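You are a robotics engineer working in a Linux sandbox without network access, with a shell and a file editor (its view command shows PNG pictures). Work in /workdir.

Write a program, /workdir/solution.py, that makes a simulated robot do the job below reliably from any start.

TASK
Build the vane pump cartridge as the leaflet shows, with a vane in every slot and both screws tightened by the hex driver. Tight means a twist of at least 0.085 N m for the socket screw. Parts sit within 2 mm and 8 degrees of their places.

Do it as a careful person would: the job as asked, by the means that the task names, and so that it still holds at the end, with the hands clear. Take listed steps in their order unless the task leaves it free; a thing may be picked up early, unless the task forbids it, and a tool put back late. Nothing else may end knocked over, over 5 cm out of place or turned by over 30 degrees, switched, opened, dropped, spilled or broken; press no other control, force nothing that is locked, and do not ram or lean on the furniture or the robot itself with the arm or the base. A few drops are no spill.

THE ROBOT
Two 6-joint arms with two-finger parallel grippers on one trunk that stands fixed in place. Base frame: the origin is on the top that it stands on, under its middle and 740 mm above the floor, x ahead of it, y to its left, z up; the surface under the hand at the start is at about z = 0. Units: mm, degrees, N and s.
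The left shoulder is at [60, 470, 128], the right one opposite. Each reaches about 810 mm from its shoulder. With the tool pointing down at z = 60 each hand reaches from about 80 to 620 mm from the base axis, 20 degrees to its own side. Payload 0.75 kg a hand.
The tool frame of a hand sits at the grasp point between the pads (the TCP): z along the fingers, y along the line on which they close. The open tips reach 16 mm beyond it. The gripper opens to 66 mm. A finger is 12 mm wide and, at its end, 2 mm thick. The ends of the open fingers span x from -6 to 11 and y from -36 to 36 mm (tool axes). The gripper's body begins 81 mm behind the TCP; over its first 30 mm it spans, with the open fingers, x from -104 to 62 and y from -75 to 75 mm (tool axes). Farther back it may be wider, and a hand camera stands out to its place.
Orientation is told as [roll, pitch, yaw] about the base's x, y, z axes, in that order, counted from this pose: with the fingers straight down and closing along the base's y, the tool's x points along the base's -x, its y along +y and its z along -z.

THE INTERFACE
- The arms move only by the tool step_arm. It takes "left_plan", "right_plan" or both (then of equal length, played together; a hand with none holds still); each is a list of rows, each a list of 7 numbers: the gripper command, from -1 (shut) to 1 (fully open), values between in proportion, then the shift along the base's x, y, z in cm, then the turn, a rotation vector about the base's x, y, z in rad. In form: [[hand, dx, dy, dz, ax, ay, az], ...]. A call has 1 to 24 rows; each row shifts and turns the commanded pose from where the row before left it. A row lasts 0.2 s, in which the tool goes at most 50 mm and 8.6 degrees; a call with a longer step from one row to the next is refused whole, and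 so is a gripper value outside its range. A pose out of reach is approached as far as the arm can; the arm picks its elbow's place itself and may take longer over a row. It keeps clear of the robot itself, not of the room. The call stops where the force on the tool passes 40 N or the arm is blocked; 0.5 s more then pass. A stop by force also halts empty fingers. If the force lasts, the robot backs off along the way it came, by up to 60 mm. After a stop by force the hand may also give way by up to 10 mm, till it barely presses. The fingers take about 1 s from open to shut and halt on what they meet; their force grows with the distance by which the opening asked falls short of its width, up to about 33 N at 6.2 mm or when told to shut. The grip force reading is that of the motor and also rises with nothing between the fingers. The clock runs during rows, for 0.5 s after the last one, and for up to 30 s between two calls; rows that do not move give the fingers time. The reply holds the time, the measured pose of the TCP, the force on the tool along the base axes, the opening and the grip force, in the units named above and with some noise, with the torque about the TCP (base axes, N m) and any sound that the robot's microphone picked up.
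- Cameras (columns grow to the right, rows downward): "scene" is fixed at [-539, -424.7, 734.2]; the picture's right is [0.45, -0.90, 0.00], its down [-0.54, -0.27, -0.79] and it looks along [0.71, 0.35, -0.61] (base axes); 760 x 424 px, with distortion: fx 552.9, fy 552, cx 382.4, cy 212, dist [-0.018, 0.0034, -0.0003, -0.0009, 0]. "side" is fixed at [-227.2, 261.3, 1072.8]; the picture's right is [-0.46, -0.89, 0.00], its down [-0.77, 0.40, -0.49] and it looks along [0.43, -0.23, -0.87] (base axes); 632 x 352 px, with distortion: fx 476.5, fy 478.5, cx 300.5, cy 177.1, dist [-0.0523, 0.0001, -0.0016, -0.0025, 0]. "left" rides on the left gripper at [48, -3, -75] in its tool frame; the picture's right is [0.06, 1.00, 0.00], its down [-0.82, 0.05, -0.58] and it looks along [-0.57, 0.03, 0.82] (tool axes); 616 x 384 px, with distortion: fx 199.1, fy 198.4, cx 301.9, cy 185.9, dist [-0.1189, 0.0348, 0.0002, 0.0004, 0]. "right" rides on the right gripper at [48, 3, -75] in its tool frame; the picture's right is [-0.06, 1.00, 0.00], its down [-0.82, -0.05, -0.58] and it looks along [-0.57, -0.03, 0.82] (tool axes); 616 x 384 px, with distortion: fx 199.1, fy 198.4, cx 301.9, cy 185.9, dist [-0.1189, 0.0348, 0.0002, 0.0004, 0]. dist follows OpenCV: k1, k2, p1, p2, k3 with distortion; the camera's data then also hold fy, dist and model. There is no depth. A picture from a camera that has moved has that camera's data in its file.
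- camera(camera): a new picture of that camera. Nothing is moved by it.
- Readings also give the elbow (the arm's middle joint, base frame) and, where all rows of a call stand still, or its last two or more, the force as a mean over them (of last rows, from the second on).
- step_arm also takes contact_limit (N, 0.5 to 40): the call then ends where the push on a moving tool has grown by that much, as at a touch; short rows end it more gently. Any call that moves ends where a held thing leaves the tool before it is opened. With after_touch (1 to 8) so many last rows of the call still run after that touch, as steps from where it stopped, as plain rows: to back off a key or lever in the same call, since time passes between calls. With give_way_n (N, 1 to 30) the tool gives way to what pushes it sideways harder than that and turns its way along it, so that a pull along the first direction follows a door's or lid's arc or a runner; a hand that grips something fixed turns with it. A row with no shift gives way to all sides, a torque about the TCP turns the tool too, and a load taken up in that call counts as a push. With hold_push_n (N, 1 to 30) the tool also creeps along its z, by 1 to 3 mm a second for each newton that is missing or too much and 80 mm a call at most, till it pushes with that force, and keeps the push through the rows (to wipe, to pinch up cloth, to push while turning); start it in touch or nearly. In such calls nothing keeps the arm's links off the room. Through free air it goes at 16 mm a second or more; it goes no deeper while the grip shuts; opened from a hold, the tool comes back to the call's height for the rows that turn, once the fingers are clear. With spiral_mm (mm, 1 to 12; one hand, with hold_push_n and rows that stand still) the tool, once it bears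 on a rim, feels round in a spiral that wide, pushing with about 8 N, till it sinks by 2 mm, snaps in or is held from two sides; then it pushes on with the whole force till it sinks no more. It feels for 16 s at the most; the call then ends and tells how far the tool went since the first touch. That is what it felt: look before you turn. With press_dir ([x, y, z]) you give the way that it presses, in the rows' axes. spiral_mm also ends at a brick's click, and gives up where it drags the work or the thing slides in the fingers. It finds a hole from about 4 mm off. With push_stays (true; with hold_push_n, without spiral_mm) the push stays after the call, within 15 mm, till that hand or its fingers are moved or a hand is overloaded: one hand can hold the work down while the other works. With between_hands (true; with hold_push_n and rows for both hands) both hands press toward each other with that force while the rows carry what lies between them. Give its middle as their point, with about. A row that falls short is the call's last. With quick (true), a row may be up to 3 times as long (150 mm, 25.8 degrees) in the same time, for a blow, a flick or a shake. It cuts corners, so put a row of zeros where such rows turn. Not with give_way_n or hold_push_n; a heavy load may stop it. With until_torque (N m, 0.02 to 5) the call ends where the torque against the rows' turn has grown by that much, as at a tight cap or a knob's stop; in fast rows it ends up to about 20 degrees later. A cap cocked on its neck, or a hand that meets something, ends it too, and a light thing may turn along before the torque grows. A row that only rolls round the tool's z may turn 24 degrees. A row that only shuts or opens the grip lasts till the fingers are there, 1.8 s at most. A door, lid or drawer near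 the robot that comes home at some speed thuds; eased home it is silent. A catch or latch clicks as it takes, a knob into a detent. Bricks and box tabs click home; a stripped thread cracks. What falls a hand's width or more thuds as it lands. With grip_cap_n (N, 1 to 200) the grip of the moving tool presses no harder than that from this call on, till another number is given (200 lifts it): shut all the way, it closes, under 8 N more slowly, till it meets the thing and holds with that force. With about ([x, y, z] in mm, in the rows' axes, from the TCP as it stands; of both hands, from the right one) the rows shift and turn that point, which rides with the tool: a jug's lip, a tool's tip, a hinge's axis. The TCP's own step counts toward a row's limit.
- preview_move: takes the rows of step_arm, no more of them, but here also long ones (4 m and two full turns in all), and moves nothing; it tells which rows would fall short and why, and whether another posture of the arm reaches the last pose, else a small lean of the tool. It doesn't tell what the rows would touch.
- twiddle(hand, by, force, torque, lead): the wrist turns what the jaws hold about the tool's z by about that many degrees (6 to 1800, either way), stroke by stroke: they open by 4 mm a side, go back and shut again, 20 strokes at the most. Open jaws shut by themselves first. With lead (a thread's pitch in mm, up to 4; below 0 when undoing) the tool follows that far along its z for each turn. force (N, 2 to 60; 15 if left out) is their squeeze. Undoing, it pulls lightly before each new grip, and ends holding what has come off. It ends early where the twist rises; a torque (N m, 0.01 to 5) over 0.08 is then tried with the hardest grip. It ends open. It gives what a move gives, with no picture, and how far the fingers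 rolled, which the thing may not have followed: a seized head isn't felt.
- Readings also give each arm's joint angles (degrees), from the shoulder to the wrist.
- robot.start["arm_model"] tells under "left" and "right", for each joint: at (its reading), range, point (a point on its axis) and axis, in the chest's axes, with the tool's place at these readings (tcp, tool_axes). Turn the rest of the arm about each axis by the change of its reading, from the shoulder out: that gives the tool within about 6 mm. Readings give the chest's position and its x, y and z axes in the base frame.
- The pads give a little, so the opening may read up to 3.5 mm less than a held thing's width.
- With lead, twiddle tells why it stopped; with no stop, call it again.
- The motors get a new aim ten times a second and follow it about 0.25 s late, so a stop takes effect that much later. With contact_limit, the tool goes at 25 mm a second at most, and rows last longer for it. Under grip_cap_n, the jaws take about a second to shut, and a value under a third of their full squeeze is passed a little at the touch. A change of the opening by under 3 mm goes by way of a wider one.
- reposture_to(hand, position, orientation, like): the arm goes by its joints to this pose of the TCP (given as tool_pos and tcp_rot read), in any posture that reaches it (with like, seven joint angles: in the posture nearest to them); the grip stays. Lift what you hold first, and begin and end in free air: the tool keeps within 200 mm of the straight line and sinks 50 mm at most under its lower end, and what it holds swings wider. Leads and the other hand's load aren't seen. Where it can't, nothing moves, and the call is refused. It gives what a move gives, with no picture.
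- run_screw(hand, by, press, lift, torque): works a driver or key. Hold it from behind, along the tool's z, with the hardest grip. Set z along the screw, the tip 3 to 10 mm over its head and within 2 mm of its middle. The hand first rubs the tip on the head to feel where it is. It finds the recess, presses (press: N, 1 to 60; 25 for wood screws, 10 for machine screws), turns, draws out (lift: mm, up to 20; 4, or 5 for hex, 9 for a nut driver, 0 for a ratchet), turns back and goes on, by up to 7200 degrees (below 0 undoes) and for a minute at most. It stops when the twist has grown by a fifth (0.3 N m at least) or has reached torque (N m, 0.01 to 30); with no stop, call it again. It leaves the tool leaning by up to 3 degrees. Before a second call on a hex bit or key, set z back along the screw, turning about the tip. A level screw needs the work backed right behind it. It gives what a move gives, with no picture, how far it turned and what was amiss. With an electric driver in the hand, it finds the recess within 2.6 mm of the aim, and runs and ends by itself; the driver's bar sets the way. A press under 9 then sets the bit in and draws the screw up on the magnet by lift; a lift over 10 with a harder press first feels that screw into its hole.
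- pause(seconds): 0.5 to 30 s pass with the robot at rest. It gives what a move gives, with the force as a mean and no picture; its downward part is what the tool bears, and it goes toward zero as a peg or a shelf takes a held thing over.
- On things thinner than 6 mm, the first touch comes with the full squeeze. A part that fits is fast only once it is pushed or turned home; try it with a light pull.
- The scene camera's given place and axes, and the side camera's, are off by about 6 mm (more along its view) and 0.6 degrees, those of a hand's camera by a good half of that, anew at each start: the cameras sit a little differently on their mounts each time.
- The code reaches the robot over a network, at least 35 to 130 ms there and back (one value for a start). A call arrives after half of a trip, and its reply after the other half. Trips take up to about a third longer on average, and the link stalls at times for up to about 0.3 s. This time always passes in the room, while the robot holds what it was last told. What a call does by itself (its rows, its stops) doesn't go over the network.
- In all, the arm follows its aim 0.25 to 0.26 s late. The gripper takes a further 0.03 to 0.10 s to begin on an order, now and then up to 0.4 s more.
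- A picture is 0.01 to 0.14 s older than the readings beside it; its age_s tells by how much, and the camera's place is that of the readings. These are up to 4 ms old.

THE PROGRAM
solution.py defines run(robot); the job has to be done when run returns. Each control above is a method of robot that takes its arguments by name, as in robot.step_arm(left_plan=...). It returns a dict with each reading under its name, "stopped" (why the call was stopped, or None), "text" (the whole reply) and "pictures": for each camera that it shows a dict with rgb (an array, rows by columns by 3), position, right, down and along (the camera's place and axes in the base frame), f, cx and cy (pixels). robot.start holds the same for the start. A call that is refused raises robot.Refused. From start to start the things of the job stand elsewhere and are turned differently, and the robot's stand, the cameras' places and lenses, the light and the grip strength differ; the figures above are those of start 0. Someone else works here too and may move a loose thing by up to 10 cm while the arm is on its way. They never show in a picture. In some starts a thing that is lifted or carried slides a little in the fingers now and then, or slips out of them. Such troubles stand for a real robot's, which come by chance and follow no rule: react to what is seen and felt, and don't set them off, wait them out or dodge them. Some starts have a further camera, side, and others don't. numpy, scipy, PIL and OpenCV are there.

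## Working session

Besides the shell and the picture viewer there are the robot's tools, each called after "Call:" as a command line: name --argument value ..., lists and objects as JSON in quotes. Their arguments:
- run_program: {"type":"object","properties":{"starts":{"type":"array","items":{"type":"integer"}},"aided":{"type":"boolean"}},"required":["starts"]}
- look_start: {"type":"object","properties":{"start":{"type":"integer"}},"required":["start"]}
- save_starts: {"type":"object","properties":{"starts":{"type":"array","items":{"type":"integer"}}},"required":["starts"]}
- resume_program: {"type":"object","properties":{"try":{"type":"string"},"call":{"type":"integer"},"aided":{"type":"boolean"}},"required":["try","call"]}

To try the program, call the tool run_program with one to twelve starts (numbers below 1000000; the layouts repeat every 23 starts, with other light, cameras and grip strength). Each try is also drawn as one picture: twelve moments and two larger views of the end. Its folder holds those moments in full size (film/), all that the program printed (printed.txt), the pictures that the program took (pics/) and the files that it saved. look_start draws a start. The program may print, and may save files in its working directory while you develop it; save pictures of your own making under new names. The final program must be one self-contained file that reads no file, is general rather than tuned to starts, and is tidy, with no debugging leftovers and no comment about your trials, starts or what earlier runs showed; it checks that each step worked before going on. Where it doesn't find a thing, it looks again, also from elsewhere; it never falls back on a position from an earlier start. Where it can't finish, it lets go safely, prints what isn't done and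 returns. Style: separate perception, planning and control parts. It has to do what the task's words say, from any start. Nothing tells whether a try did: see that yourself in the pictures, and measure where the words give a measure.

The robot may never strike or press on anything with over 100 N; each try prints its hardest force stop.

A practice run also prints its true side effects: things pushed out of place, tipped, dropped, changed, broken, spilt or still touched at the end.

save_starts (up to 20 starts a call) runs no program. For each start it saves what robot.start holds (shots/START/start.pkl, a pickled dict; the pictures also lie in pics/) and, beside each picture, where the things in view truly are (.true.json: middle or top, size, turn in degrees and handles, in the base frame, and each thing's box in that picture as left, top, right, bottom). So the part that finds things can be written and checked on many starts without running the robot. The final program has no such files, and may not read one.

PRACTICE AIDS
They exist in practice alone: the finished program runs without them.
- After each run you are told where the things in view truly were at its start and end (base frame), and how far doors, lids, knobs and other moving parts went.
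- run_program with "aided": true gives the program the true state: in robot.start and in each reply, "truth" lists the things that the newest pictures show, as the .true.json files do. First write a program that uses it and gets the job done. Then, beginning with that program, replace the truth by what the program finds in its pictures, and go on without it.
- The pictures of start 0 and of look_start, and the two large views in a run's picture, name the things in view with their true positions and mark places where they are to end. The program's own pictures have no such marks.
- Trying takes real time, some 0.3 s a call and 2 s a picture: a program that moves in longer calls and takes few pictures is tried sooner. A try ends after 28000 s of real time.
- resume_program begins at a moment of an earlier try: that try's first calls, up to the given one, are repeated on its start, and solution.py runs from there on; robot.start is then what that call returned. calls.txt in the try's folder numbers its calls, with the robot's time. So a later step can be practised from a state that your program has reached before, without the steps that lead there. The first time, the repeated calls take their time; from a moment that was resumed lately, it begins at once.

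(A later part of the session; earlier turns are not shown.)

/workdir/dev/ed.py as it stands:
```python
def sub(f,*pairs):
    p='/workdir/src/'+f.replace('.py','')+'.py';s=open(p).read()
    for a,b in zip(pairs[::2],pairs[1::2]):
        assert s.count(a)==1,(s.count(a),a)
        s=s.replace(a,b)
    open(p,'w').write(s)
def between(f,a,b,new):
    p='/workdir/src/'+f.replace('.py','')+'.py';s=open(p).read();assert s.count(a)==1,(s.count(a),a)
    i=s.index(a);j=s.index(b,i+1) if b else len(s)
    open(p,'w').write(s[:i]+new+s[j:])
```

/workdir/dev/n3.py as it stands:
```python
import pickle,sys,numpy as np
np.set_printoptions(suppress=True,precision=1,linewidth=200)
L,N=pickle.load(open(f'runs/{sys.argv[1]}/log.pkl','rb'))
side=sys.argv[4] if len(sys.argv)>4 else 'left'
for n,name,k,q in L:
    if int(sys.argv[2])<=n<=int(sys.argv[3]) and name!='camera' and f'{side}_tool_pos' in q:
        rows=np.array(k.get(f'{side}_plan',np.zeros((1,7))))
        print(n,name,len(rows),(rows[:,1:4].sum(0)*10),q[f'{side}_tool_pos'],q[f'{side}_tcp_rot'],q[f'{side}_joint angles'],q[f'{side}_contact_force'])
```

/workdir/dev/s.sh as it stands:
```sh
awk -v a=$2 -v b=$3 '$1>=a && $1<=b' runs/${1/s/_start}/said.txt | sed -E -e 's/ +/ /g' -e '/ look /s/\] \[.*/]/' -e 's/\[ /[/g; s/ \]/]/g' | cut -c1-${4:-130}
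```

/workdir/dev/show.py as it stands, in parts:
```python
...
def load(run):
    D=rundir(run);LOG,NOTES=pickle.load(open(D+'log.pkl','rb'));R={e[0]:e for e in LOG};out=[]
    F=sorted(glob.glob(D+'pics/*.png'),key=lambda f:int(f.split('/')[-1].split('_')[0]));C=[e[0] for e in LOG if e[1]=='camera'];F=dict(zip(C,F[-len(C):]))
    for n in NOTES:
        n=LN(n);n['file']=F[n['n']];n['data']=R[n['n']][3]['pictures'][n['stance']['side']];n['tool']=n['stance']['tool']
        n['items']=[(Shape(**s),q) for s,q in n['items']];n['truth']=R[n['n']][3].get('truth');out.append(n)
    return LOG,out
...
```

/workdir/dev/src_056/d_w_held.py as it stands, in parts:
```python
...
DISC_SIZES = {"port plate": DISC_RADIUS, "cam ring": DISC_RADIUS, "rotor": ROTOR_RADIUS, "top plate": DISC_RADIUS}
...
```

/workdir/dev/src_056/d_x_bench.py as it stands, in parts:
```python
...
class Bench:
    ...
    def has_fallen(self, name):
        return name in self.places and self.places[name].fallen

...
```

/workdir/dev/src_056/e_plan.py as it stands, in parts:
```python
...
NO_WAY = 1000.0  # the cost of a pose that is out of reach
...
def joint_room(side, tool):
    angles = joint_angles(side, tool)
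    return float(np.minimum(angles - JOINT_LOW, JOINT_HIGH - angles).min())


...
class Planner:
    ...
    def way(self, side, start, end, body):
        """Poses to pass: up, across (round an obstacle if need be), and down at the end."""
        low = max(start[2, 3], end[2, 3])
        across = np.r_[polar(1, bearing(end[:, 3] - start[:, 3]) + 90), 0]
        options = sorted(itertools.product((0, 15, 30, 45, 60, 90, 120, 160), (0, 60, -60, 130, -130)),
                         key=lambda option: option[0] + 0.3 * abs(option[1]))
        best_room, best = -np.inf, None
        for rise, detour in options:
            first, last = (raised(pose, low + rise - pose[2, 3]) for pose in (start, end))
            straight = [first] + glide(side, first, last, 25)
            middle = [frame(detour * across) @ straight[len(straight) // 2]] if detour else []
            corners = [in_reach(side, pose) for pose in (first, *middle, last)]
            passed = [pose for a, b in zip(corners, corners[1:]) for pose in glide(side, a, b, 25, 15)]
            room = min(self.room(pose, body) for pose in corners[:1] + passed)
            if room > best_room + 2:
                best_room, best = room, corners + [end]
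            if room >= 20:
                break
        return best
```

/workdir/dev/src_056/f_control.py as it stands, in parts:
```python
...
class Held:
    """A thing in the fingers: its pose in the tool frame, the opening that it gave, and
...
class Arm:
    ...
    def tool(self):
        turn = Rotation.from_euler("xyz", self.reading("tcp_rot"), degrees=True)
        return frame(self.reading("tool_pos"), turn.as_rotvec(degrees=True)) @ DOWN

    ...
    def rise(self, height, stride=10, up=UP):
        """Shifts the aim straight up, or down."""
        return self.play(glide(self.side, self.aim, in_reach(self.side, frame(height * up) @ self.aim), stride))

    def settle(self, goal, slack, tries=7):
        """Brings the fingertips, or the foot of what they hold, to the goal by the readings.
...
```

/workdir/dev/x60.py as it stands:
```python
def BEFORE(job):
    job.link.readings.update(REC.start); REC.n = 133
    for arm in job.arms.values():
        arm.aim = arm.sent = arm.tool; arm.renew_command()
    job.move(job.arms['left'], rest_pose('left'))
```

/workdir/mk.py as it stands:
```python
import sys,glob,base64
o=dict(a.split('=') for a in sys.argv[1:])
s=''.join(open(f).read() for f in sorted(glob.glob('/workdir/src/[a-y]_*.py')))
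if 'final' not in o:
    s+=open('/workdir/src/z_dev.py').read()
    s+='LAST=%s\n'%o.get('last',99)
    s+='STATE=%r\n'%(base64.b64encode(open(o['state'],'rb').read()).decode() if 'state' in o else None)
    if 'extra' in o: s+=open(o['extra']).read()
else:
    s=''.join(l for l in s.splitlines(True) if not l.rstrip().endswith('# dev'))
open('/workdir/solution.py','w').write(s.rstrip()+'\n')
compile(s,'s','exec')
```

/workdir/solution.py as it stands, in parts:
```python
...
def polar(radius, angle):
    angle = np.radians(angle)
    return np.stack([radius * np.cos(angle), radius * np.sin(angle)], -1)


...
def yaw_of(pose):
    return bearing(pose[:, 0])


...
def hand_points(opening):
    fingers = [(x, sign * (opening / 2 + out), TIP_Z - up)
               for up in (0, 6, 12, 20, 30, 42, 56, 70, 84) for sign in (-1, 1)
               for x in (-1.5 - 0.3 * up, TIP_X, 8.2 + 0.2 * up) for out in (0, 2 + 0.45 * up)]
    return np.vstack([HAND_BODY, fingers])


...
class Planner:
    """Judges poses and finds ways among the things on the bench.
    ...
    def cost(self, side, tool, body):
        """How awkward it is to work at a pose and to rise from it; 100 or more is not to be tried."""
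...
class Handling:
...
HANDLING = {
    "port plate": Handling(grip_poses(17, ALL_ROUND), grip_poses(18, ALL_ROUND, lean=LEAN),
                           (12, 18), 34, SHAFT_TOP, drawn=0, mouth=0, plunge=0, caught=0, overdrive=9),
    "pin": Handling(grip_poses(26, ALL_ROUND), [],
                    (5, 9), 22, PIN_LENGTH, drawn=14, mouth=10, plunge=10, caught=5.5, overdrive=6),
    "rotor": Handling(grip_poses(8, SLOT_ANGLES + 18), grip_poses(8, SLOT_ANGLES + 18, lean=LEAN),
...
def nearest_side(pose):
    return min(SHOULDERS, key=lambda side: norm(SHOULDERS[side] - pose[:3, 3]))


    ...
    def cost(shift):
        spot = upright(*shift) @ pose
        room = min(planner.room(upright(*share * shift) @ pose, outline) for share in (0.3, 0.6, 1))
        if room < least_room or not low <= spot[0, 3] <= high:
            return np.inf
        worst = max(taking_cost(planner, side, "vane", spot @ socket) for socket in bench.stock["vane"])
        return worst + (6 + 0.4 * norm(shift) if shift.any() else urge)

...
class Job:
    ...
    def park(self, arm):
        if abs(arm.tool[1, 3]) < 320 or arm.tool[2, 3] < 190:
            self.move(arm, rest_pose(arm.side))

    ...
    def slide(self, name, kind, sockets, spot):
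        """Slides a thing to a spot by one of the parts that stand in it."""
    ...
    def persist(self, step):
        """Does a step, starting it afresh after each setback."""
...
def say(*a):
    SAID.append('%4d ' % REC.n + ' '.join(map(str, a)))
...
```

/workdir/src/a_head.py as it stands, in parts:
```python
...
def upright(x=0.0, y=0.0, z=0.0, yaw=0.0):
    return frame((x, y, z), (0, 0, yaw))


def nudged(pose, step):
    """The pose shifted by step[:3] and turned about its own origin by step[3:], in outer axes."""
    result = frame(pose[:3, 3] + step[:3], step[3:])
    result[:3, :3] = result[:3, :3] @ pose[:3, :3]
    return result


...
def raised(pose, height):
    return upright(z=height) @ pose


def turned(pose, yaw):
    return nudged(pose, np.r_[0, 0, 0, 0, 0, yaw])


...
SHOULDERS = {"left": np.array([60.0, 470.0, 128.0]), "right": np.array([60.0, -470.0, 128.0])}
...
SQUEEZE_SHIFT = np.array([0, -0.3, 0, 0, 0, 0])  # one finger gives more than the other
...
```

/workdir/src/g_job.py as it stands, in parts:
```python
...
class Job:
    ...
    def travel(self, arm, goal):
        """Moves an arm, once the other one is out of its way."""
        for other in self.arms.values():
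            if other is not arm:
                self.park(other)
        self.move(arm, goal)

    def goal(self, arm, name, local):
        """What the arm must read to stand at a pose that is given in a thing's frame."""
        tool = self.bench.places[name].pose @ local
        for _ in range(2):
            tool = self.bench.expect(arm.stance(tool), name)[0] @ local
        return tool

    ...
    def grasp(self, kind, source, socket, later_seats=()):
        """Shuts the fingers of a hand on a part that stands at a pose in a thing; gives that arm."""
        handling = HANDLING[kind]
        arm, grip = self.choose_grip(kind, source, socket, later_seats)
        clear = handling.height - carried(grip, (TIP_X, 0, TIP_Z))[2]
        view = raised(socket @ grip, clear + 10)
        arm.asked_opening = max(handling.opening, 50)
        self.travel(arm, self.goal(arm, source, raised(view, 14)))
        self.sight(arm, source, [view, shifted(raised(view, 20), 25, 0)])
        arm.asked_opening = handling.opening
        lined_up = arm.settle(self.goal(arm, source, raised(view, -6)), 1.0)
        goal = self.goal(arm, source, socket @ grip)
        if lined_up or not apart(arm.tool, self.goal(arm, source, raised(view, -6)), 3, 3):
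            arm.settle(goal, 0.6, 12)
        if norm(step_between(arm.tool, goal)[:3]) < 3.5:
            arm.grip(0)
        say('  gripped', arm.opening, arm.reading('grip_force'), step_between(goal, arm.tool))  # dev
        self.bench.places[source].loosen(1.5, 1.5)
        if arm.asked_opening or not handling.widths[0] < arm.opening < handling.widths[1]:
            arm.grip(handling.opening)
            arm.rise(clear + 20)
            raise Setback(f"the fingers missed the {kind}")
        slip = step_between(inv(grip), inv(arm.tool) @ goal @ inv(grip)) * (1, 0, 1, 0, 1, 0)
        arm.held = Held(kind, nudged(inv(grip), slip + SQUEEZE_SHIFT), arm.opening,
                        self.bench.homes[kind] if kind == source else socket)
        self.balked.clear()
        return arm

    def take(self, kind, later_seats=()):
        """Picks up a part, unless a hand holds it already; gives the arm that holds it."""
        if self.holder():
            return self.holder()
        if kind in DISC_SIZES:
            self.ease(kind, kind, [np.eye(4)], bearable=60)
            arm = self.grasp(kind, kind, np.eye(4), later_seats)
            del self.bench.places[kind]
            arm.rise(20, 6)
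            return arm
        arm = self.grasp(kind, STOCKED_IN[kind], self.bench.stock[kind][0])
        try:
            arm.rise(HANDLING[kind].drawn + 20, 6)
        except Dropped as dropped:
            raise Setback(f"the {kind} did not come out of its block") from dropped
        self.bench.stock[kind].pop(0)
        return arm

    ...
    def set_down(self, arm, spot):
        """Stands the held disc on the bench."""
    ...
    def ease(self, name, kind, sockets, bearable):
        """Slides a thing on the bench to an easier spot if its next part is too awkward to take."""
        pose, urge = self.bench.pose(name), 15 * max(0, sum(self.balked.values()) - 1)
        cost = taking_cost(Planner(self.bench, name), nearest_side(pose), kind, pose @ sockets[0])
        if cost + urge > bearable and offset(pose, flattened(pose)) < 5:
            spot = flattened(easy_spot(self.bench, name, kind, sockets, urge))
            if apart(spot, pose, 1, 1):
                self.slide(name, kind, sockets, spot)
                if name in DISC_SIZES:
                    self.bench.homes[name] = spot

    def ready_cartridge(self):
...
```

Call:
resume_program --try "056_start125" --call 133 --aided true

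```text
start 125: the program ran to its end; ended at 276 s after 81 calls; force stops 0; side effects: none; picture: runs/058_start125/film.png
truly, at the start (base frame, mm): port plate middle [115.0, 34.0, 16.0], turned 6.0 degrees; cam ring middle [108.0, 177.0, 10.0], turned -120.0 degrees; slotted rotor middle [54.0, 319.0, 10.0], turned -17.0 degrees; top plate middle [248.0, 144.0, 12.0], turned 164.0 degrees; vane middle [52.0, -127.0, 14.0], turned 24.0 degrees; vane middle [66.0, -158.0, 14.0], turned 24.0 degrees; vane middle [80.0, -189.0, 14.0], turned 24.0 degrees; vane middle [93.0, -220.0, 14.0], turned 24.0 degrees; vane middle [107.0, -251.0, 14.0], turned 24.0 degrees; vane middle [90.0, -110.0, 14.0], turned 24.0 degrees; vane middle [104.0, -141.0, 14.0], turned 24.0 degrees; vane middle [118.0, -172.0, 14.0], turned 24.0 degrees; vane middle [132.0, -203.0, 14.0], turned 24.0 degrees; vane middle [146.0, -234.0, 14.0], turned 24.0 degrees; locating pin middle [226.0, -68.0, 24.0], turned -86.0 degrees; locating pin middle [229.0, -105.0, 24.0], turned -86.0 degrees
truly, at the end (base frame, mm): port plate middle [142.0, 24.0, 16.0], turned 50.0 degrees; cam ring middle [108.0, 177.0, 10.0], turned -120.0 degrees; slotted rotor middle [95.0, 360.0, 10.0], turned -19.0 degrees; top plate middle [248.0, 144.0, 12.0], turned 164.0 degrees; vane middle [52.0, -127.0, 14.0], turned 24.0 degrees; vane middle [66.0, -158.0, 14.0], turned 24.0 degrees; vane middle [80.0, -189.0, 14.0], turned 24.0 degrees; vane middle [93.0, -220.0, 14.0], turned 24.0 degrees; vane middle [107.0, -251.0, 14.0], turned 24.0 degrees; vane middle [90.0, -110.0, 14.0], turned 24.0 degrees; vane middle [104.0, -141.0, 14.0], turned 24.0 degrees; vane middle [118.0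, -172.0, 14.0], turned 24.0 degrees; vane middle [132.0, -203.0, 14.0], turned 24.0 degrees; vane middle [146.0, -234.0, 14.0], turned 24.0 degrees; locating pin middle [139.0, 59.0, 24.0], turned -50.0 degrees; locating pin middle [145.0, -9.0, 24.0], turned 104.0 degrees
left hand would fall short: row 2 (row 2: the arm would meet the robot's body; short by 93.0 mm and 0.0 degrees; no clear posture reaches the last pose from here)
-73 0 0 0 60 z20: 153 | z30: 138 | z45: 132 | z60: 127 | z80: 121 | z100: 118 | z130: 67
-73 0 15 0 60 z20: 125 | z30: 124 | z45: 124 | z60: 124 | z80: 124 | z100: 121 | z130: 67
-73 0 35 0 60 z20: 114 | z30: 120 | z45: 127 | z60: 127 | z80: 127 | z100: 120 | z130: -
-73 0 35 0 10 z20: 114 | z30: 120 | z45: 127 | z60: 127 | z80: 127 | z100: 120 | z130: -
-73 0 55 0 60 z20: 111 | z30: 121 | z45: 127 | z60: 127 | z80: 127 | z100: 117 | z130: -
-73 0 70 0 60 z20: 110 | z30: 127 | z45: 128 | z60: 128 | z80: 127 | z100: 80 | z130: -
-90 0 35 0 60 z20: 114 | z30: 120 | z45: 126 | z60: 126 | z80: 126 | z100: 122 | z130: -
-110 0 35 0 60 z20: 112 | z30: 117 | z45: 124 | z60: 124 | z80: 124 | z100: 120 | z130: -
-45 0 35 0 60 z20: 117 | z30: 123 | z45: 130 | z60: 130 | z80: 130 | z100: 119 | z130: -
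-20 0 35 0 60 z20: 121 | z30: 125 | z45: 132 | z60: 132 | z80: 132 | z100: 121 | z130: -
-73 90 0 25 60 z20: 216 | z30: 214 | z45: 207 | z60: 184 | z80: 170 | z100: 144 | z130: 94
done 137 269.6
real 22 cpu 0
```

```bash
cd /workdir && cat > /tmp/e.py <<'E'
exec(open('dev/ed.py').read())
sub('a_head','''def turned(pose, yaw):''','''def backed(tool, height):
    """The tool pose drawn back along its own z till it is this much higher."""
    return tool @ upright(z=height / tool[2, 2])


def turned(pose, yaw):''')
sub('g_job','''        view = raised(socket @ grip, clear + 10)
        arm.asked_opening = max(handling.opening, 50)
        self.travel(arm, self.goal(arm, source, raised(view, 14)))
''','''        entry, view, hover = (backed(socket @ grip, clear + height) for height in (24, 10, 4))
        arm.asked_opening = max(handling.opening, 50)
        self.travel(arm, self.goal(arm, source, entry))
''','''        lined_up = arm.settle(self.goal(arm, source, raised(view, -6)), 1.0)
''','''        lined_up = arm.settle(self.goal(arm, source, hover), 1.0)
''','''self.goal(arm, source, raised(view, -6)), 3, 3):''','''self.goal(arm, source, hover), 3, 3):''',
'''            arm.rise(clear + 20)
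''','''            arm.rise(clear + 20, up=-goal[:3, 2])
''')
sub('e_plan','''            if room > best_room + 2:
''','''            room -= NO_WAY * (min(joint_room(side, pose) for pose in corners) < 3)
            if room > best_room + 2:
''')
E
python3 /tmp/e.py && python3 mk.py last=6 state=runs/056_start125/state05.bin extra=dev/x60.py && echo ok
```

```text
ok
```

Call:
resume_program --try "056_start125" --call 133 --aided true

```text
start 125: the program ran to its end; ended at 372 s after 67 calls; force stops 0; side effects: none; picture: runs/059_start125/film.png
truly, at the start (base frame, mm): port plate middle [115.0, 34.0, 16.0], turned 6.0 degrees; cam ring middle [108.0, 177.0, 10.0], turned -120.0 degrees; slotted rotor middle [54.0, 319.0, 10.0], turned -17.0 degrees; top plate middle [248.0, 144.0, 12.0], turned 164.0 degrees; vane middle [52.0, -127.0, 14.0], turned 24.0 degrees; vane middle [66.0, -158.0, 14.0], turned 24.0 degrees; vane middle [80.0, -189.0, 14.0], turned 24.0 degrees; vane middle [93.0, -220.0, 14.0], turned 24.0 degrees; vane middle [107.0, -251.0, 14.0], turned 24.0 degrees; vane middle [90.0, -110.0, 14.0], turned 24.0 degrees; vane middle [104.0, -141.0, 14.0], turned 24.0 degrees; vane middle [118.0, -172.0, 14.0], turned 24.0 degrees; vane middle [132.0, -203.0, 14.0], turned 24.0 degrees; vane middle [146.0, -234.0, 14.0], turned 24.0 degrees; locating pin middle [226.0, -68.0, 24.0], turned -86.0 degrees; locating pin middle [229.0, -105.0, 24.0], turned -86.0 degrees
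truly, at the end (base frame, mm): port plate middle [141.0, 25.0, 16.0], turned 50.0 degrees; cam ring middle [108.0, 177.0, 10.0], turned -120.0 degrees; slotted rotor middle [141.0, 25.0, 24.0], turned -22.0 degrees; top plate middle [248.0, 144.0, 12.0], turned 164.0 degrees; vane middle [52.0, -127.0, 14.0], turned 24.0 degrees; vane middle [66.0, -158.0, 14.0], turned 24.0 degrees; vane middle [80.0, -189.0, 14.0], turned 24.0 degrees; vane middle [93.0, -220.0, 14.0], turned 24.0 degrees; vane middle [107.0, -251.0, 14.0], turned 24.0 degrees; vane middle [90.0, -110.0, 14.0], turned 24.0 degrees; vane middle [104.0, -141.0, 14.0], turned 24.0 degrees; vane middle [118.0, -172.0, 14.0], turned 24.0 degrees; vane middle [132.0, -203.0, 14.0], turned 24.0 degrees; vane middle [146.0, -234.0, 14.0], turned 24.0 degrees; locating pin middle [138.0, 59.0, 24.0], turned -50.0 degrees; locating pin middle [144.0, -9.0, 24.0], turned 104.0 degrees
done 200 372.3
real 99 cpu 6
```

```bash
cd /workdir && bash dev/s.sh 059s125 0 250 220; python3 dev/n3.py 059_start125 144 165
```

```text
 136 == step 5 fit rotor 1 of 1 t 269.4
 136 TAKE rotor left 17 32
 138 settled 1 [0.68 -0.32 1.24 0.16 0.13 0.28]
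 139 look rotor 3 189 [0.56 -0.23 0.1 -0.04 -0.06 -0.02]
 140 settled 1 [-1.12 -0.37 1.47 -0.3 -0.05 0.26]
 141 look rotor 7 189 [5.14 3.67 0.19 0.48 -0.49 -0.66]
 141 LOST rotor
 144 find rotor 0.75 (176, 178, array([115.19, 381.86, -2.77]), array([-0.01, -0.03]), 17)
 144 SLIDE rotor [8.68 -49.24 0. 0. 0. 0.]
 144 TAKE rotor left 27 53
 146 settled 1 [-0.02 0.4 -0.78 0.06 0.06 -0.11]
 147 look rotor 187 189 [-1.04 -5.6 -0.73 -0.28 0.04 -0.19]
 149 settled 2 [-1.11 -0.38 1.35 -0.03 -0.26 0.27]
 154 settled 5 [0.07 -0.83 0.95 -0.01 0.05 0.1]
 155 gripped 45.8 32.7 [-0.2 1.22 -0.95 0.09 0.05 -0.04]
 160 settled 1 [0.26 0.95 -0.82 0.53 -0.33 0.44]
 161 look rotor 179 189 [-0.04 -2.28 -0.99 -0.14 0.27 0.04]
 161 TAKE rotor left 17 13
 163 settled 1 [1.01 -0.17 0.08 -0.14 0. -0.19]
 164 look rotor 163 189 [0.16 -1.75 -0.05 -0.28 -0.05 -0.22]
 166 settled 2 [0.39 1.01 0.71 -0.14 0.15 -0.19]
 170 settled 4 [-0.11 -0.08 -0.07 -0.17 -0.1 0.16]
 171 gripped 45.8 32.7 [0.11 0.14 -0.06 0.17 0.1 -0.16]
 172 INSERT rotor 1
 174 settled 1 [-0.15 0.65 1.61 0.3 0.12 0.44]
 175 held rotor 126 169 [0.04 0.56 2.02 0.43 2.02 -1.11]
 175 look port plate 210 222 [0.33 0.01 -0.44 0.22 0.36 0.09]
 176 settled 1 [1.42 1.19 -0.98 -0.31 0.06 -0.13]
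 177 held rotor 130 170 [0.04 -0.23 0.24 0.87 0.15 0.09]
 177 look port plate 206 220 [0.05 0.05 0. 0.05 0.15 -0.01]
 177 settled 0 [0.6 0.47 0.89 -2.15 -1.31 -1.51]
 178 held rotor 131 170 [0.04 -0.17 -0.1 0.5 -0.07 0.14]
 178 look port plate 207 220 [0.02 -0. 0.08 0.05 0.07 -0.02]
 189 settled 11 [0.37 0.8 1.41 0.01 0.11 -0.25]
 193 lowered 21.1 20.9 25.0 [1.1, -3.0, 6.3]
 197 settled 1 [1.58 -1.02 3.26 -0.16 -0.08 0.34]
 198 look port plate 204 231 [-0.88 0.83 -0.06 0.3 0.19 0.08]
 198 spin -0.3 142 189 [0.13 0.3]
 199 settled 1 [-0.25 -0.64 1.72 -0.25 -0.02 0.1]
 200 look port plate 197 231 [-0.24 -0.4 0.36 0.12 -0.02 -0.12]
 200 spin -0.1 142 189 [0.15 0.12]
 200 == end t 372.3
145 step_arm 17 [  53.3   81.9 -168.4] [115.3, 341.5, 54.3] [1.8, 38.5, -73.2] [71.1, -0.4, 0.0, 137.0, -3.1, 81.9, -1.2] [-1.0, -2.0, 4.7]
146 step_arm 5 [ -0.8   6.6 -10.9] [114.7, 347.5, 44.1] [2.0, 37.8, -72.8] [70.8, -0.1, 0.0, 139.1, -3.3, 78.8, -1.0] [-0.3, -1.4, 5.4]
148 step_arm 5 [-2.2 -0.8 -6.9] [113.6, 346.5, 34.9] [2.1, 37.4, -72.7] [71.1, 1.4, 0.0, 139.7, -3.2, 76.4, -0.6] [0.7, -2.0, 4.9]
149 step_arm 5 [-0.8  0.   1.6] [113.6, 346.9, 35.8] [1.5, 37.6, -73.7] [71.1, 1.2, 0.0, 139.6, -3.2, 76.7, -1.4] [-0.1, -2.4, 5.6]
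150 step_arm 5 [ -4.4  10.8 -14.2] [108.3, 356.8, 23.6] [1.8, 37.2, -73.1] [71.4, 1.7, 0.0, 142.6, -2.9, 72.9, -0.6] [0.3, -1.6, 4.1]
151 step_arm 5 [ 0.7  0.4 -1.5] [108.8, 356.6, 20.6] [1.8, 37.6, -73.2] [71.4, 2.7, 0.0, 142.5, -3.0, 72.5, -0.5] [1.8, -3.0, 9.2]
152 step_arm 5 [0.3 0.5 0.6] [109.7, 358.9, 22.7] [1.6, 37.4, -73.5] [71.0, 1.8, 0.0, 142.9, -3.2, 72.7, -1.1] [0.0, -1.5, 4.7]
153 step_arm 5 [-0.3 -1.1 -0.9] [109.6, 356.1, 20.7] [1.8, 37.6, -73.3] [71.3, 2.8, 0.0, 142.3, -3.1, 72.5, -0.6] [1.2, -2.5, 7.9]
154 step_arm 5 [-0.2  0.9  0.5] [109.2, 358.2, 20.5] [1.8, 37.5, -73.4] [71.3, 2.4, 0.0, 142.9, -3.2, 72.3, -0.7] [0.1, -4.3, 8.2]
155 step_arm 1 [0. 0. 0.] [109.1, 358.6, 20.5] [1.7, 37.6, -73.4] [71.3, 2.4, 0.0, 142.9, -3.2, 72.3, -0.8] [0.6, 0.5, 12.0]
156 step_arm 12 [ 11.6 -50.8   0.6] [118.7, 310.8, 20.8] [2.1, 37.7, -72.9] [72.5, 9.2, 0.0, 132.7, -2.4, 75.9, 0.2] [-1.4, 9.0, 0.3]
157 step_arm 1 [0. 0. 0.] [118.4, 310.6, 20.9] [2.2, 37.7, -72.8] [72.6, 9.2, 0.0, 132.7, -2.4, 75.9, 0.4] [-0.3, 5.4, -0.3]
158 step_arm 5 [ 0.4 -1.2 47.4] [118.6, 311.2, 63.6] [2.2, 37.7, -72.9] [72.6, 2.2, 0.0, 130.7, -2.4, 84.9, 0.0] [0.5, -0.4, -7.0]
159 step_arm 1 [0. 0. 0.] [118.7, 311.2, 63.9] [2.4, 37.7, -72.6] [72.6, 2.2, 0.0, 130.6, -2.4, 84.9, 0.2] [-0.5, 2.3, -0.9]
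160 step_arm 5 [-1.   6.  -8.3] [118.9, 311.7, 61.1] [1.4, 37.2, -73.6] [72.2, 2.1, 0.0, 131.1, -2.3, 84.0, -0.9] [1.2, -3.3, 2.4]
162 step_arm 8 [-0.6 -3.7 -8.7] [118.6, 308.9, 54.5] [1.4, 18.6, -73.2] [72.1, -10.7, 0.0, 140.0, -1.9, 69.3, -0.5] [0.1, 0.2, 4.6]
163 step_arm 5 [  0.4   1.  -11.2] [118.1, 309.8, 43.2] [1.5, 17.9, -73.1] [72.1, -9.7, 0.0, 141.6, -1.9, 65.9, -0.2] [0.9, -0.9, 4.5]
165 step_arm 5 [ 0.6 -0.  -5.7] [119.4, 308.3, 37.1] [1.1, 17.0, -74.2] [71.9, -9.0, 0.0, 142.3, -2.0, 63.7, -1.4] [-0.3, -0.6, 4.7]
```

```bash
cd /workdir && cat > dev/x62.py <<'E'
def shove(job, kind, xy):
    pose=job.bench.pose(kind); spot=upright(*xy,0,yaw_of(pose)); side=nearest_side(spot); P=Planner(job.bench,kind); body=hand_points(HANDLING[kind].opening)
    g=min(SLIDING_GRIPS[kind],key=lambda g:P.cost(side,spot@g,body)+P.cost(side,pose@g,body))
    say('SHOVE',kind,P.cost(side,spot@g,body),P.cost(side,pose@g,body))
    job.choose_grip=lambda *a:(job.arms[side],g)
    try: job.slide(kind,kind,[np.eye(4)],spot)
    except Setback as e: say('shove setback',e)
    del job.choose_grip
    job.park(job.arms[side])
    job.missing.append(kind)
def BEFORE(job):
    shove(job,'cam ring',(60,470)+polar(137,-95))
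    shove(job,'top plate',(60,470)+polar(135,-50))
E
python3 mk.py last=7 state=runs/059_start125/state06.bin extra=dev/x62.py && cat >> solution.py <<'E'
def EXTRA(job):
    job.persist(partial(job.fit_part,'top plate',0))
E
tail -3 runs/059_start125/calls.txt
```

```text
198 370.4 s camera
199 372.3 s step_arm
200 372.4 s camera
```

Call:
resume_program --try "059_start125" --call 200 --aided true

```text
start 125: the program ran to its end; ended at 761 s after 206 calls; force stops 1, the hardest at 40 N; side effects: none; picture: runs/060_start125/film.png
truly, at the start (base frame, mm): port plate middle [115.0, 34.0, 16.0], turned 6.0 degrees; cam ring middle [108.0, 177.0, 10.0], turned -120.0 degrees; slotted rotor middle [54.0, 319.0, 10.0], turned -17.0 degrees; top plate middle [248.0, 144.0, 12.0], turned 164.0 degrees; vane middle [52.0, -127.0, 14.0], turned 24.0 degrees; vane middle [66.0, -158.0, 14.0], turned 24.0 degrees; vane middle [80.0, -189.0, 14.0], turned 24.0 degrees; vane middle [93.0, -220.0, 14.0], turned 24.0 degrees; vane middle [107.0, -251.0, 14.0], turned 24.0 degrees; vane middle [90.0, -110.0, 14.0], turned 24.0 degrees; vane middle [104.0, -141.0, 14.0], turned 24.0 degrees; vane middle [118.0, -172.0, 14.0], turned 24.0 degrees; vane middle [132.0, -203.0, 14.0], turned 24.0 degrees; vane middle [146.0, -234.0, 14.0], turned 24.0 degrees; locating pin middle [226.0, -68.0, 24.0], turned -86.0 degrees; locating pin middle [229.0, -105.0, 24.0], turned -86.0 degrees
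truly, at the end (base frame, mm): port plate middle [140.0, 20.0, 16.0], turned 46.0 degrees; cam ring middle [139.0, 20.0, 24.0], turned -134.0 degrees; slotted rotor middle [93.0, 313.0, 10.0], turned -5.0 degrees; top plate middle [145.0, 376.0, 42.0], turned -133.0 degrees; vane middle [52.0, -127.0, 14.0], turned 24.0 degrees; vane middle [66.0, -158.0, 14.0], turned 24.0 degrees; vane middle [80.0, -189.0, 14.0], turned 24.0 degrees; vane middle [93.0, -220.0, 14.0], turned 24.0 degrees; vane middle [107.0, -251.0, 14.0], turned 24.0 degrees; vane middle [90.0, -110.0, 14.0], turned 24.0 degrees; vane middle [104.0, -141.0, 14.0], turned 24.0 degrees; vane middle [118.0, -172.0, 14.0], turned 24.0 degrees; vane middle [132.0, -203.0, 14.0], turned 24.0 degrees; vane middle [146.0, -234.0, 14.0], turned 24.0 degrees; locating pin middle [139.0, 54.0, 24.0], turned -52.0 degrees; locating pin middle [140.0, -14.0, 24.0], turned 106.0 degrees
done 262 480.4
FAILED 7 fit vane 1 of 10 406 Trouble('the top plate is nowhere to be seen')
real 353 cpu 49
```

```bash
cd /workdir && bash dev/s.sh 060s125 0 450 170 | grep -v -E "settled|held|spin"
```

```text
 200 SHOVE cam ring 4.167301886899708 6.991910520744874
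 200 SLIDE cam ring [-68.78 158.87 0. 0. 0. 0.]
 201 !! {'left hand out of reach, approached as far as the arm can': "row 15 (row 15: the arm would meet the robot's body; short by 17.0 mm and 1.0 degrees)"}
 201 shove setback the left arm was stopped on its way
 202 SHOVE top plate 17.135128221872172 5.666228787798145
 202 SLIDE top plate [-111.04 224.35 0. 0. 0. 0.]
 207 look top plate 195 248 [0.43 -1.66 -0.32 0.02 -0.05 0.23]
 209 look top plate 204 250 [-0.37 -0.08 0.31 0.21 0.11 0.02]
 212 gripped 35.5 32.7 [0.59 -0.5 -0.69 -0.08 -0.05 0.03]
 215 !! {'left hand out of reach, approached as far as the arm can': "row 15 (row 15: the arm would meet the robot's body; short by 4.0 mm and 0.0 degrees)"}
 221 !! {'stopped': "stopped in row 5 (left hand): the force on the tool passed its limit at 40 N (the readings are from after the stop) (hand on the robot's body); the c
 222 UNSETTLED 2 [-1.28 5.62 -2.81 1.01 0.56 0.59]
 223 look top plate 202 275 [3.63 -9.27 2.95 -0.13 -0.41 3.53]
 224 !! {'stopped': "stopped in row 3 (left hand): the arm was blocked (arm near the robot's body); the commanded pose is now the measured one"}
 225 UNSETTLED 0 [-0.31 -0.89 -14.25 1.02 0.82 3.76]
 226 look top plate 232 275 [-0.17 0.06 0.4 -0.33 0.3 0.11]
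 228 == step 6 fit cam ring 1 of 1 t 429.7
 230 find cam ring 0.67 (213, 271, array([129.48, 194.99, -7.72]), array([-0.02, -0.05]), 60)
 232 find top plate 0.56 (182, 279, array([139.61, 380.27, 3.24]), array([0.01, -0.02]), -14)
 232 TAKE cam ring left 3 5
 235 look cam ring 184 251 [1.49 0.85 0.71 -0.37 -0.05 -0.21]
 237 look cam ring 174 251 [0.09 -0.42 0.3 0.13 -0.03 -0.02]
 241 gripped 16.8 33.0 [-0.49 0.15 -1.17 0.1 -0. 0.53]
 242 INSERT cam ring 3
 245 look port plate 158 216 [0.51 -0.59 0.7 0.14 -0.42 0.32]
 247 look port plate 163 219 [0.09 0.18 -0.25 0.06 -0.1 0.11]
 249 look port plate 100 138 [0.02 -0.07 -0.14 0.04 0.05 0.04]
 254 lowered 18.7 18.8 18.0 [-0.3, -1.1, -0.3]
 260 look port plate 217 322 [0.84 0.14 -0.44 -0.07 -0.12 -0.36]
 262 look port plate 215 321 [0.21 -0.36 0.23 0.02 0.14 0.08]
 262 == end t 480.4
 262 TAKE top plate left 12 55
 264 !! {'left hand out of reach, approached as far as the arm can': "row 8 (row 8: the arm would meet the robot's body; short by 10.0 mm and 0.0 degrees)"}
 264 SETBACK the left arm was stopped on its way
 264 TAKE top plate left 23 56
 267 look top plate 195 275 [-0.48 -0.13 1.07 0.22 -0.09 0.2]
 275 gripped 35.8 32.8 [-0.6 0.22 0.73 -0.29 0.02 -0.14]
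 276 INSERT top plate 6
 281 look port plate 187 230 [-0.08 0.1 0.19 0.51 -0.15 0.01]
 283 look port plate 188 230 [0.16 -0.12 -0.06 0.12 -0.18 0.19]
 285 look port plate 118 165 [0.08 -0.08 0.09 0.01 -0.26 0.23]
 298 lowered 14.1 3.1 12.0 [2.5, -4.5, 14.6]
 298 MISSED top plate True
 304 !! {'left hand out of reach, approached as far as the arm can': "row 2 (row 2: the arm would meet the robot's body; short by 3.0 mm and 0.0 degrees)"}
 305 UNSETTLED 1 [-2.83 4.87 -4.41 1.3 0.37 0.45]
 306 !! {'left hand out of reach, approached as far as the arm can': "row 2 (row 2: the arm would meet the robot's body; short by 5.0 mm and 1.0 degrees)"}
 306 lowered 45 0.0 0.0 [7.6, -9.9, -1.6]
 311 look top plate 34 275 [-0.12 0.7 -0.26 0.08 -0.06 -0.42]
 311 LOST top plate
 313 find top plate 0.46 (129, 233, array([145.88, 60.83, 18.03]), array([-0.06, 0.08]), 144)
 313 SLIDE top plate [10. 17.32 0. 0. 0. 0.]
 313 TAKE top plate left 11 117
 316 look top plate 42 279 [1.21 -10.62 -0.08 -0.41 0.01 -1.44]
 318 look top plate 46 220 [9.03 -8.97 0.76 -0.3 -0.29 -1.56]
 318 LOST top plate
 321 find top plate 0.24 (37, 107, array([31.66, 22.3 , -2.66]), array([-0.03, -0.01]), 68)
 323 find top plate 0.37 (87, 191, array([-1.05, -13.01, 2.44]), array([-0. , -0.07]), 47)
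 340 find top plate 0.42 (115, 231, array([97.87, 304.16, 7.47]), array([0.01, 0.06]), 21)
 358 find top plate 0.45 (126, 231, array([-22.77, 57.12, -1.87]), array([0.08, 0.06]), 15)
 358 look top plate 46 234 [-5.53 -9.39 3.19 -0.61 0.35 0.44]
 358 look top plate 39 250 [-5.77 -5.63 1.13 -0.29 0.42 0.81]
 358 look top plate 46 237 [-0.44 -11.08 1.72 -0.73 0. 0.9]
 358 SLIDE top plate [6.95 39.39 0. 0. 0. 0.]
 358 TAKE top plate left 26 51
 362 look top plate 29 246 [-3.63 -5.14 5.69 -0.97 0.49 0.61]
 365 look top plate 38 260 [-3.85 -11.77 3.23 -0.61 -0.19 -1.14]
 365 LOST top plate
 369 find top plate 0.38 (107, 232, array([29.91, 3.98, 5.97]), array([0.02, 0.02]), 56)
 371 find top plate 0.25 (43, 127, array([38.11, 27.3 , -0.54]), array([0.01, 0.02]), -5)
 388 find top plate 0.39 (107, 227, array([98.94, 298.99, 11.99]), array([-0.03, 0.03]), 32)
 406 find top plate 0.42 (117, 231, array([-21.43, 53.24, 1.45]), array([0.09, 0.06]), 13)
 406 Traceback (most recent call last):
```

```bash
cd /workdir && python3 dev/n3.py 060_start125 201 202; python3 dev/n3.py 060_start125 212 227; python3 dev/n3.py 060_start125 263 275; grep -h -E "TAKE (rotor|top plate|cam ring|port plate)" runs/04[2345]*/said.txt | awk '{print $NF, $3}' | sort -n | tail -22 | tr '\n' ';'; python3 - <<'E'
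import pickle
L,N=pickle.load(open('runs/060_start125/log.pkl','rb'))
for n,name,k,q in L:
    if n in (207,223,226,232,267,281,285): print(n,[(t['name'],t['centre']) for t in q.get('truth',[]) if t['name'] in('top plate','slotted rotor')])
E
cat dev/show.py | head -30
```

```text
201 step_arm 17 [-28.6 119.5 -39. ] [99.8, 379.5, 104.6] [3.9, 36.3, -27.2] [48.5, -18.9, 0.0, 142.5, 8.7, 92.0, 17.5] [1.0, -2.3, 10.4]
202 step_arm 18 [150.2  57.6 111. ] [247.7, 436.3, 212.3] [0.0, 1.3, -0.4] [9.9, -31.2, 0.0, 121.9, 0.2, 90.7, 9.5] [5.1, -2.1, 4.8]
212 step_arm 1 [0. 0. 0.] [254.9, 139.3, 30.7] [0.5, 38.4, -105.7] [70.4, 34.7, 0.0, 86.1, -21.4, 91.8, -29.8] [2.9, -6.8, 0.4]
213 step_arm 24 [-42.   87.3  -7.9] [215.3, 224.3, 30.8] [1.0, 38.1, -105.8] [72.0, 20.2, 0.0, 111.9, -21.3, 81.2, -24.6] [4.4, -12.5, 0.8]
214 step_arm 24 [-42.   87.5  -4.1] [174.8, 307.2, 31.2] [1.2, 37.4, -106.9] [74.8, 6.8, 0.0, 133.1, -20.8, 73.7, -20.6] [4.5, -12.0, 9.5]
215 step_arm 15 [-26.2  54.7  -1.7] [152.9, 355.0, 31.3] [1.3, 37.3, -107.3] [77.0, -1.1, 0.0, 143.9, -20.1, 71.1, -18.4] [5.9, -13.0, 17.5]
216 step_arm 1 [0. 0. 0.] [153.1, 356.6, 31.2] [1.2, 37.5, -107.5] [77.1, -1.1, 0.0, 144.1, -20.2, 71.1, -18.4] [6.2, -9.7, 17.1]
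217 step_arm 5 [ 0.5 -1.9 43.5] [149.0, 362.0, 68.9] [0.7, 37.9, -106.5] [77.1, -8.6, 0.0, 142.3, -18.5, 80.7, -21.0] [0.5, -1.3, -9.4]
218 step_arm 1 [0. 0. 0.] [152.7, 358.5, 71.3] [1.8, 37.3, -106.3] [76.9, -9.0, 0.0, 141.8, -19.2, 80.6, -21.2] [4.1, -4.8, -6.2]
219 step_arm 5 [-8.7 11.8 -7.8] [148.5, 359.4, 68.8] [1.7, 37.1, -106.9] [77.9, -9.1, 0.0, 142.4, -18.9, 80.1, -20.7] [8.9, -18.0, 17.6]
220 step_arm 5 [-3.1  5.5 -0.3] [146.2, 360.0, 71.3] [1.8, 37.1, -106.3] [78.3, -9.7, 0.0, 142.4, -18.3, 80.8, -20.2] [12.4, -25.6, 21.7]
221 step_arm 5 [-0.8  5.  -2. ] [149.1, 359.1, 72.6] [2.7, 37.1, -105.4] [78.0, -9.7, 0.0, 142.1, -18.9, 81.0, -19.8] [3.8, 2.1, -6.5]
222 step_arm 2 [ 0.4 -1.7 13.5] [148.3, 357.4, 85.5] [2.4, 37.2, -105.6] [78.1, -11.4, 0.0, 140.6, -18.5, 84.2, -20.9] [3.4, -4.3, -9.2]
224 step_arm 5 [ -0.6   3.4 -19.2] [146.3, 352.9, 86.5] [1.1, 38.0, -104.9] [77.8, -9.6, 0.0, 138.9, -17.4, 85.4, -20.7] [2.5, -9.1, -1.8]
225 step_arm 2 [ 0.4 -1.7 13.7] [146.2, 353.4, 97.7] [0.8, 38.1, -105.3] [77.8, -11.4, 0.0, 138.0, -17.4, 88.0, -21.8] [1.4, -1.2, -7.5]
227 step_arm 24 [ 92.4  77.7 116.6] [238.6, 428.6, 215.6] [0.5, 4.3, -11.1] [13.4, -30.6, 0.0, 121.0, -0.3, 94.0, 2.2] [7.0, -2.3, 4.8]
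263 step_arm 24 [ 17.6 282.7  85.9] [154.8, 313.2, 175.3] [2.3, 14.8, -40.7] [56.9, -22.5, 0.0, 124.0, 1.9, 93.4, 15.7] [4.5, -7.9, 0.9]
264 step_arm 10 [   2.7   55.1 -120.6] [157.1, 367.2, 96.5] [3.2, 17.4, -13.5] [39.8, -23.8, 0.0, 141.6, 4.9, 79.4, 24.2] [1.2, 0.8, 5.0]
265 step_arm 17 [ -1.7  -5.5 -38.9] [156.2, 363.9, 57.6] [1.4, 18.3, -43.6] [47.9, -16.8, 0.0, 144.9, -0.1, 70.3, 4.1] [0.7, -0.6, 5.7]
266 step_arm 6 [ 16.8 -19.7  10.1] [172.5, 343.6, 68.1] [1.6, 17.6, -43.6] [48.4, -13.8, 0.0, 139.5, -0.1, 72.0, 4.6] [1.2, -0.8, 4.9]
268 step_arm 5 [-19.7  19.6 -25.1] [154.5, 364.2, 41.7] [1.6, 17.7, -43.2] [48.3, -14.9, 0.0, 147.0, 0.0, 65.6, 4.9] [1.2, -0.4, 5.5]
269 step_arm 5 [-0.9 -1.1  0.8] [152.9, 363.1, 42.7] [1.5, 17.4, -43.3] [48.7, -15.3, 0.0, 147.1, 0.2, 65.8, 5.0] [1.0, 0.1, 6.1]
270 step_arm 5 [ -2.5   2.1 -12.7] [150.4, 364.0, 30.4] [1.3, 18.1, -43.4] [48.9, -13.0, 0.0, 148.3, 0.5, 62.8, 4.9] [1.7, -0.6, 4.9]
271 step_arm 5 [ 0.1  0.7 -0.4] [150.9, 363.7, 28.9] [1.4, 17.8, -43.7] [49.2, -12.8, 0.0, 148.5, 0.3, 62.2, 5.0] [0.4, -1.6, 7.2]
272 step_arm 5 [-0.2  0.9  0.7] [149.7, 365.1, 29.6] [1.4, 17.8, -43.6] [49.0, -13.4, 0.0, 148.8, 0.4, 62.4, 5.0] [0.1, -0.2, 4.3]
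273 step_arm 5 [ 0.6 -0.1  0.2] [150.4, 366.2, 32.3] [1.6, 17.6, -43.3] [48.9, -13.9, 0.0, 148.6, 0.1, 63.1, 5.2] [0.9, -1.7, 5.6]
274 step_arm 5 [ 0.1 -0.8 -1.7] [150.6, 365.7, 30.5] [1.6, 17.5, -43.4] [48.8, -13.7, 0.0, 148.8, 0.1, 62.5, 5.1] [1.2, -0.1, 5.8]
275 step_arm 1 [0. 0. 0.] [150.0, 365.2, 30.6] [1.2, 17.5, -43.7] [48.8, -13.7, 0.0, 148.8, 0.4, 62.4, 4.7] [0.1, -0.4, 4.9]
15 cam;15 cam;15 cam;15 rotor;15 rotor;16 rotor;16 rotor;17 top;17 top;19 cam;19 cam;19 rotor;19 rotor;20 rotor;21 top;25 top;26 top;28 rotor;29 rotor;124 cam;164 rotor;167 rotor;207 [('slotted rotor', [113.0, 308.0, 10.0]), ('top plate', [248.0, 144.0, 12.0])]
223 [('slotted rotor', [93.0, 313.0, 10.0]), ('top plate', [139.0, 361.0, 12.0])]
226 [('slotted rotor', [93.0, 313.0, 10.0]), ('top plate', [139.0, 361.0, 12.0])]
232 [('slotted rotor', [93.0, 313.0, 10.0]), ('top plate', [139.0, 361.0, 12.0])]
267 [('slotted rotor', [93.0, 313.0, 10.0]), ('top plate', [139.0, 361.0, 12.0])]
281 [('slotted rotor', [93.0, 313.0, 10.0]), ('top plate', [152.0, 104.0, 91.0])]
285 [('slotted rotor', [93.0, 313.0, 10.0]), ('top plate', [126.0, 93.0, 77.0])]
exec(open('/workdir/dev/off.py').read())
import zlib,json
def say(*a): 
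    if VERB: print(*a)
VERB=1
def note(*a): pass
def rundir(run): return glob.glob(f'/workdir/runs/{run.replace("s","_start") if "_" not in run else run}{"" if "s" in run else "*"}')[0].rstrip('/')+'/'
class LN(dict):
    def __missing__(n,k):
        d=dict(n['data']);d['rgb']=cv2.imread(n['file'])[...,::-1]
        p=Picture(d,n['camera'],Stance(**n['stance']));p.free=np.unpackbits(np.frombuffer(zlib.decompress(n['free']),np.uint8)).reshape(p.free.shape);return p
def load(run):
    D=rundir(run);LOG,NOTES=pickle.load(open(D+'log.pkl','rb'));R={e[0]:e for e in LOG};out=[]
    F=sorted(glob.glob(D+'pics/*.png'),key=lambda f:int(f.split('/')[-1].split('_')[0]));C=[e[0] for e in LOG if e[1]=='camera'];F=dict(zip(C,F[-len(C):]))
    for n in NOTES:
        n=LN(n);n['file']=F[n['n']];n['data']=R[n['n']][3]['pictures'][n['stance']['side']];n['tool']=n['stance']['tool']
        n['items']=[(Shape(**s),q) for s,q in n['items']];n['truth']=R[n['n']][3].get('truth');out.append(n)
    return LOG,out
if __name__=='__main__':
    o=dict(a.split('=') for a in sys.argv[2:]);LOG,N=load(sys.argv[1])
    lo,hi=map(int,o.get('r','0,99999').split(','));N=[n for n in N if lo<=n['n']<=hi]
    if 'n' in o: N=[n for n in N if str(n['n']) in o['n'].split(',')]
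    box=tuple(map(int,o.get('box','185,20,425,220').split(',')))
    grid([draw(n['pic'],n['items'] if 'raw' not in o else [],box,float(o.get('sc',1.5)),label=str(n['n'])+' '+n['tag']) for n in N[:int(o.get('max',16))]],int(o.get('cols',4)))
```

```bash
cd /workdir && cat > /tmp/e.py <<'E'
exec(open('dev/ed.py').read())
sub('g_job','''                self.slide(name, kind, sockets, spot)
                if name in DISC_SIZES:
                    self.bench.homes[name] = spot
''','''                self.slide(name, kind, sockets, spot)
''','''bearable=60)
            arm = self.grasp(kind, kind, np.eye(4), later_seats)
''','''bearable=30)
            arm = self.grasp(kind, kind, np.eye(4), later_seats)
            arm.held.origin = self.bench.homes[kind] if self.bench.has_fallen(kind) else self.bench.pose(kind)
''','''        arm.held = Held(kind, nudged(inv(grip), slip + SQUEEZE_SHIFT), arm.opening,
                        self.bench.homes[kind] if kind == source else socket)
''','''        arm.held = Held(kind, nudged(inv(grip), slip + SQUEEZE_SHIFT), arm.opening, socket)
''')
E
python3 /tmp/e.py; cat > dev/x62.py <<'E'
def shove(job, kind, r, b):
    pose=job.bench.pose(kind); side=nearest_side(pose); S=SHOULDERS[side]; xy=S[:2]+polar(r,b*np.sign(S[1])); P=Planner(job.bench,kind); body=hand_points(HANDLING[kind].opening)
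    g=min(SLIDING_GRIPS[kind],key=lambda g:P.cost(side,pose@g,body))
    spot=min((upright(*xy,0,y) for y in range(0,360,5)),key=lambda s:P.cost(side,s@g,body))
    say('SHOVE',kind,P.cost(side,spot@g,body),P.cost(side,pose@g,body))
    job.choose_grip=lambda *a:(job.arms[side],g)
    try: job.set_down(job.take(kind),spot)
    except Setback as e: say('shove setback',e)
    del job.choose_grip
    job.park(job.arms[side])
    job.missing.append(kind)
def BEFORE(job):
    shove(job,'cam ring',138,-95)
    shove(job,'top plate',136,-55)
def EXTRA(job):
    job.persist(partial(job.fit_part,'top plate',0))
E
for s in 115 116 119 120 121; do grep -E "find (cam|top|vane|screw)" runs/056_start$s/said.txt | head -4 | sed -E 's/\(.*array\(\[([^]]*)\]\), array.*/\1/' | tr '\n' ' '; grep "== step 6" runs/056_start$s/said.txt; done
```

```text
  32   find screw block 0.79  214.53, -269.96,    2.78   32   find vane block 0.83   58.47, -164.02,    2.7    32   find cam ring 0.75 242.43, -72.16,  -3.7    32   find top plate 0.65 183.71, 166.7 ,   1.46  141 == step 6 fit cam ring 1 of 1 t 253.5
  31   find screw block 0.64  43.05, 242.2 ,  -8.72   31   find vane block 0.72 197.28, 252.72,  -0.16   31   find cam ring 0.78  236.33, -122.1 ,    1.52   31   find top plate 0.69   12.51, -188.63,   -8.15  134 == step 6 fit cam ring 1 of 1 t 234.8
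  31   find screw block 0.77  198.76, -162.02,  -10.44   31   find vane block 0.74   63.65, -221.57,   -5.2    31   find cam ring 0.77 269.4 , 202.36,  -6.51   31   find top plate 0.56 -18.82, 235.93,  -4.75  178 == step 6 fit cam ring 1 of 1 t 295.8
  31   find screw block 0.69  252.49, -287.73,    1.7    31   find vane block 0.72   80.02, -209.15,   -4.54   31   find cam ring 0.7  -1.28, 105.67,  -6.59   31   find top plate 0.61 193.65,  79.84,   5.9   135 == step 6 fit cam ring 1 of 1 t 229.4
  31   find screw block 0.7  205.95, -247.09,   -7.6    31   find vane block 0.75   71.67, -212.  ,    0.71   31   find cam ring 0.77  47.07, 149.24,  -3.06   31   find top plate 0.62 171.32, 339.16,  -1.06  150 == step 6 fit cam ring 1 of 1 t 248.3
```

```bash
cd /workdir && python3 mk.py last=7 state=runs/056_start119/state06.bin extra=dev/x62.py && python3 dev/lint.py && python3 mk.py last=7 state=runs/056_start119/state06.bin extra=dev/x62.py
```

```text
unused globals []
2268 lines
```

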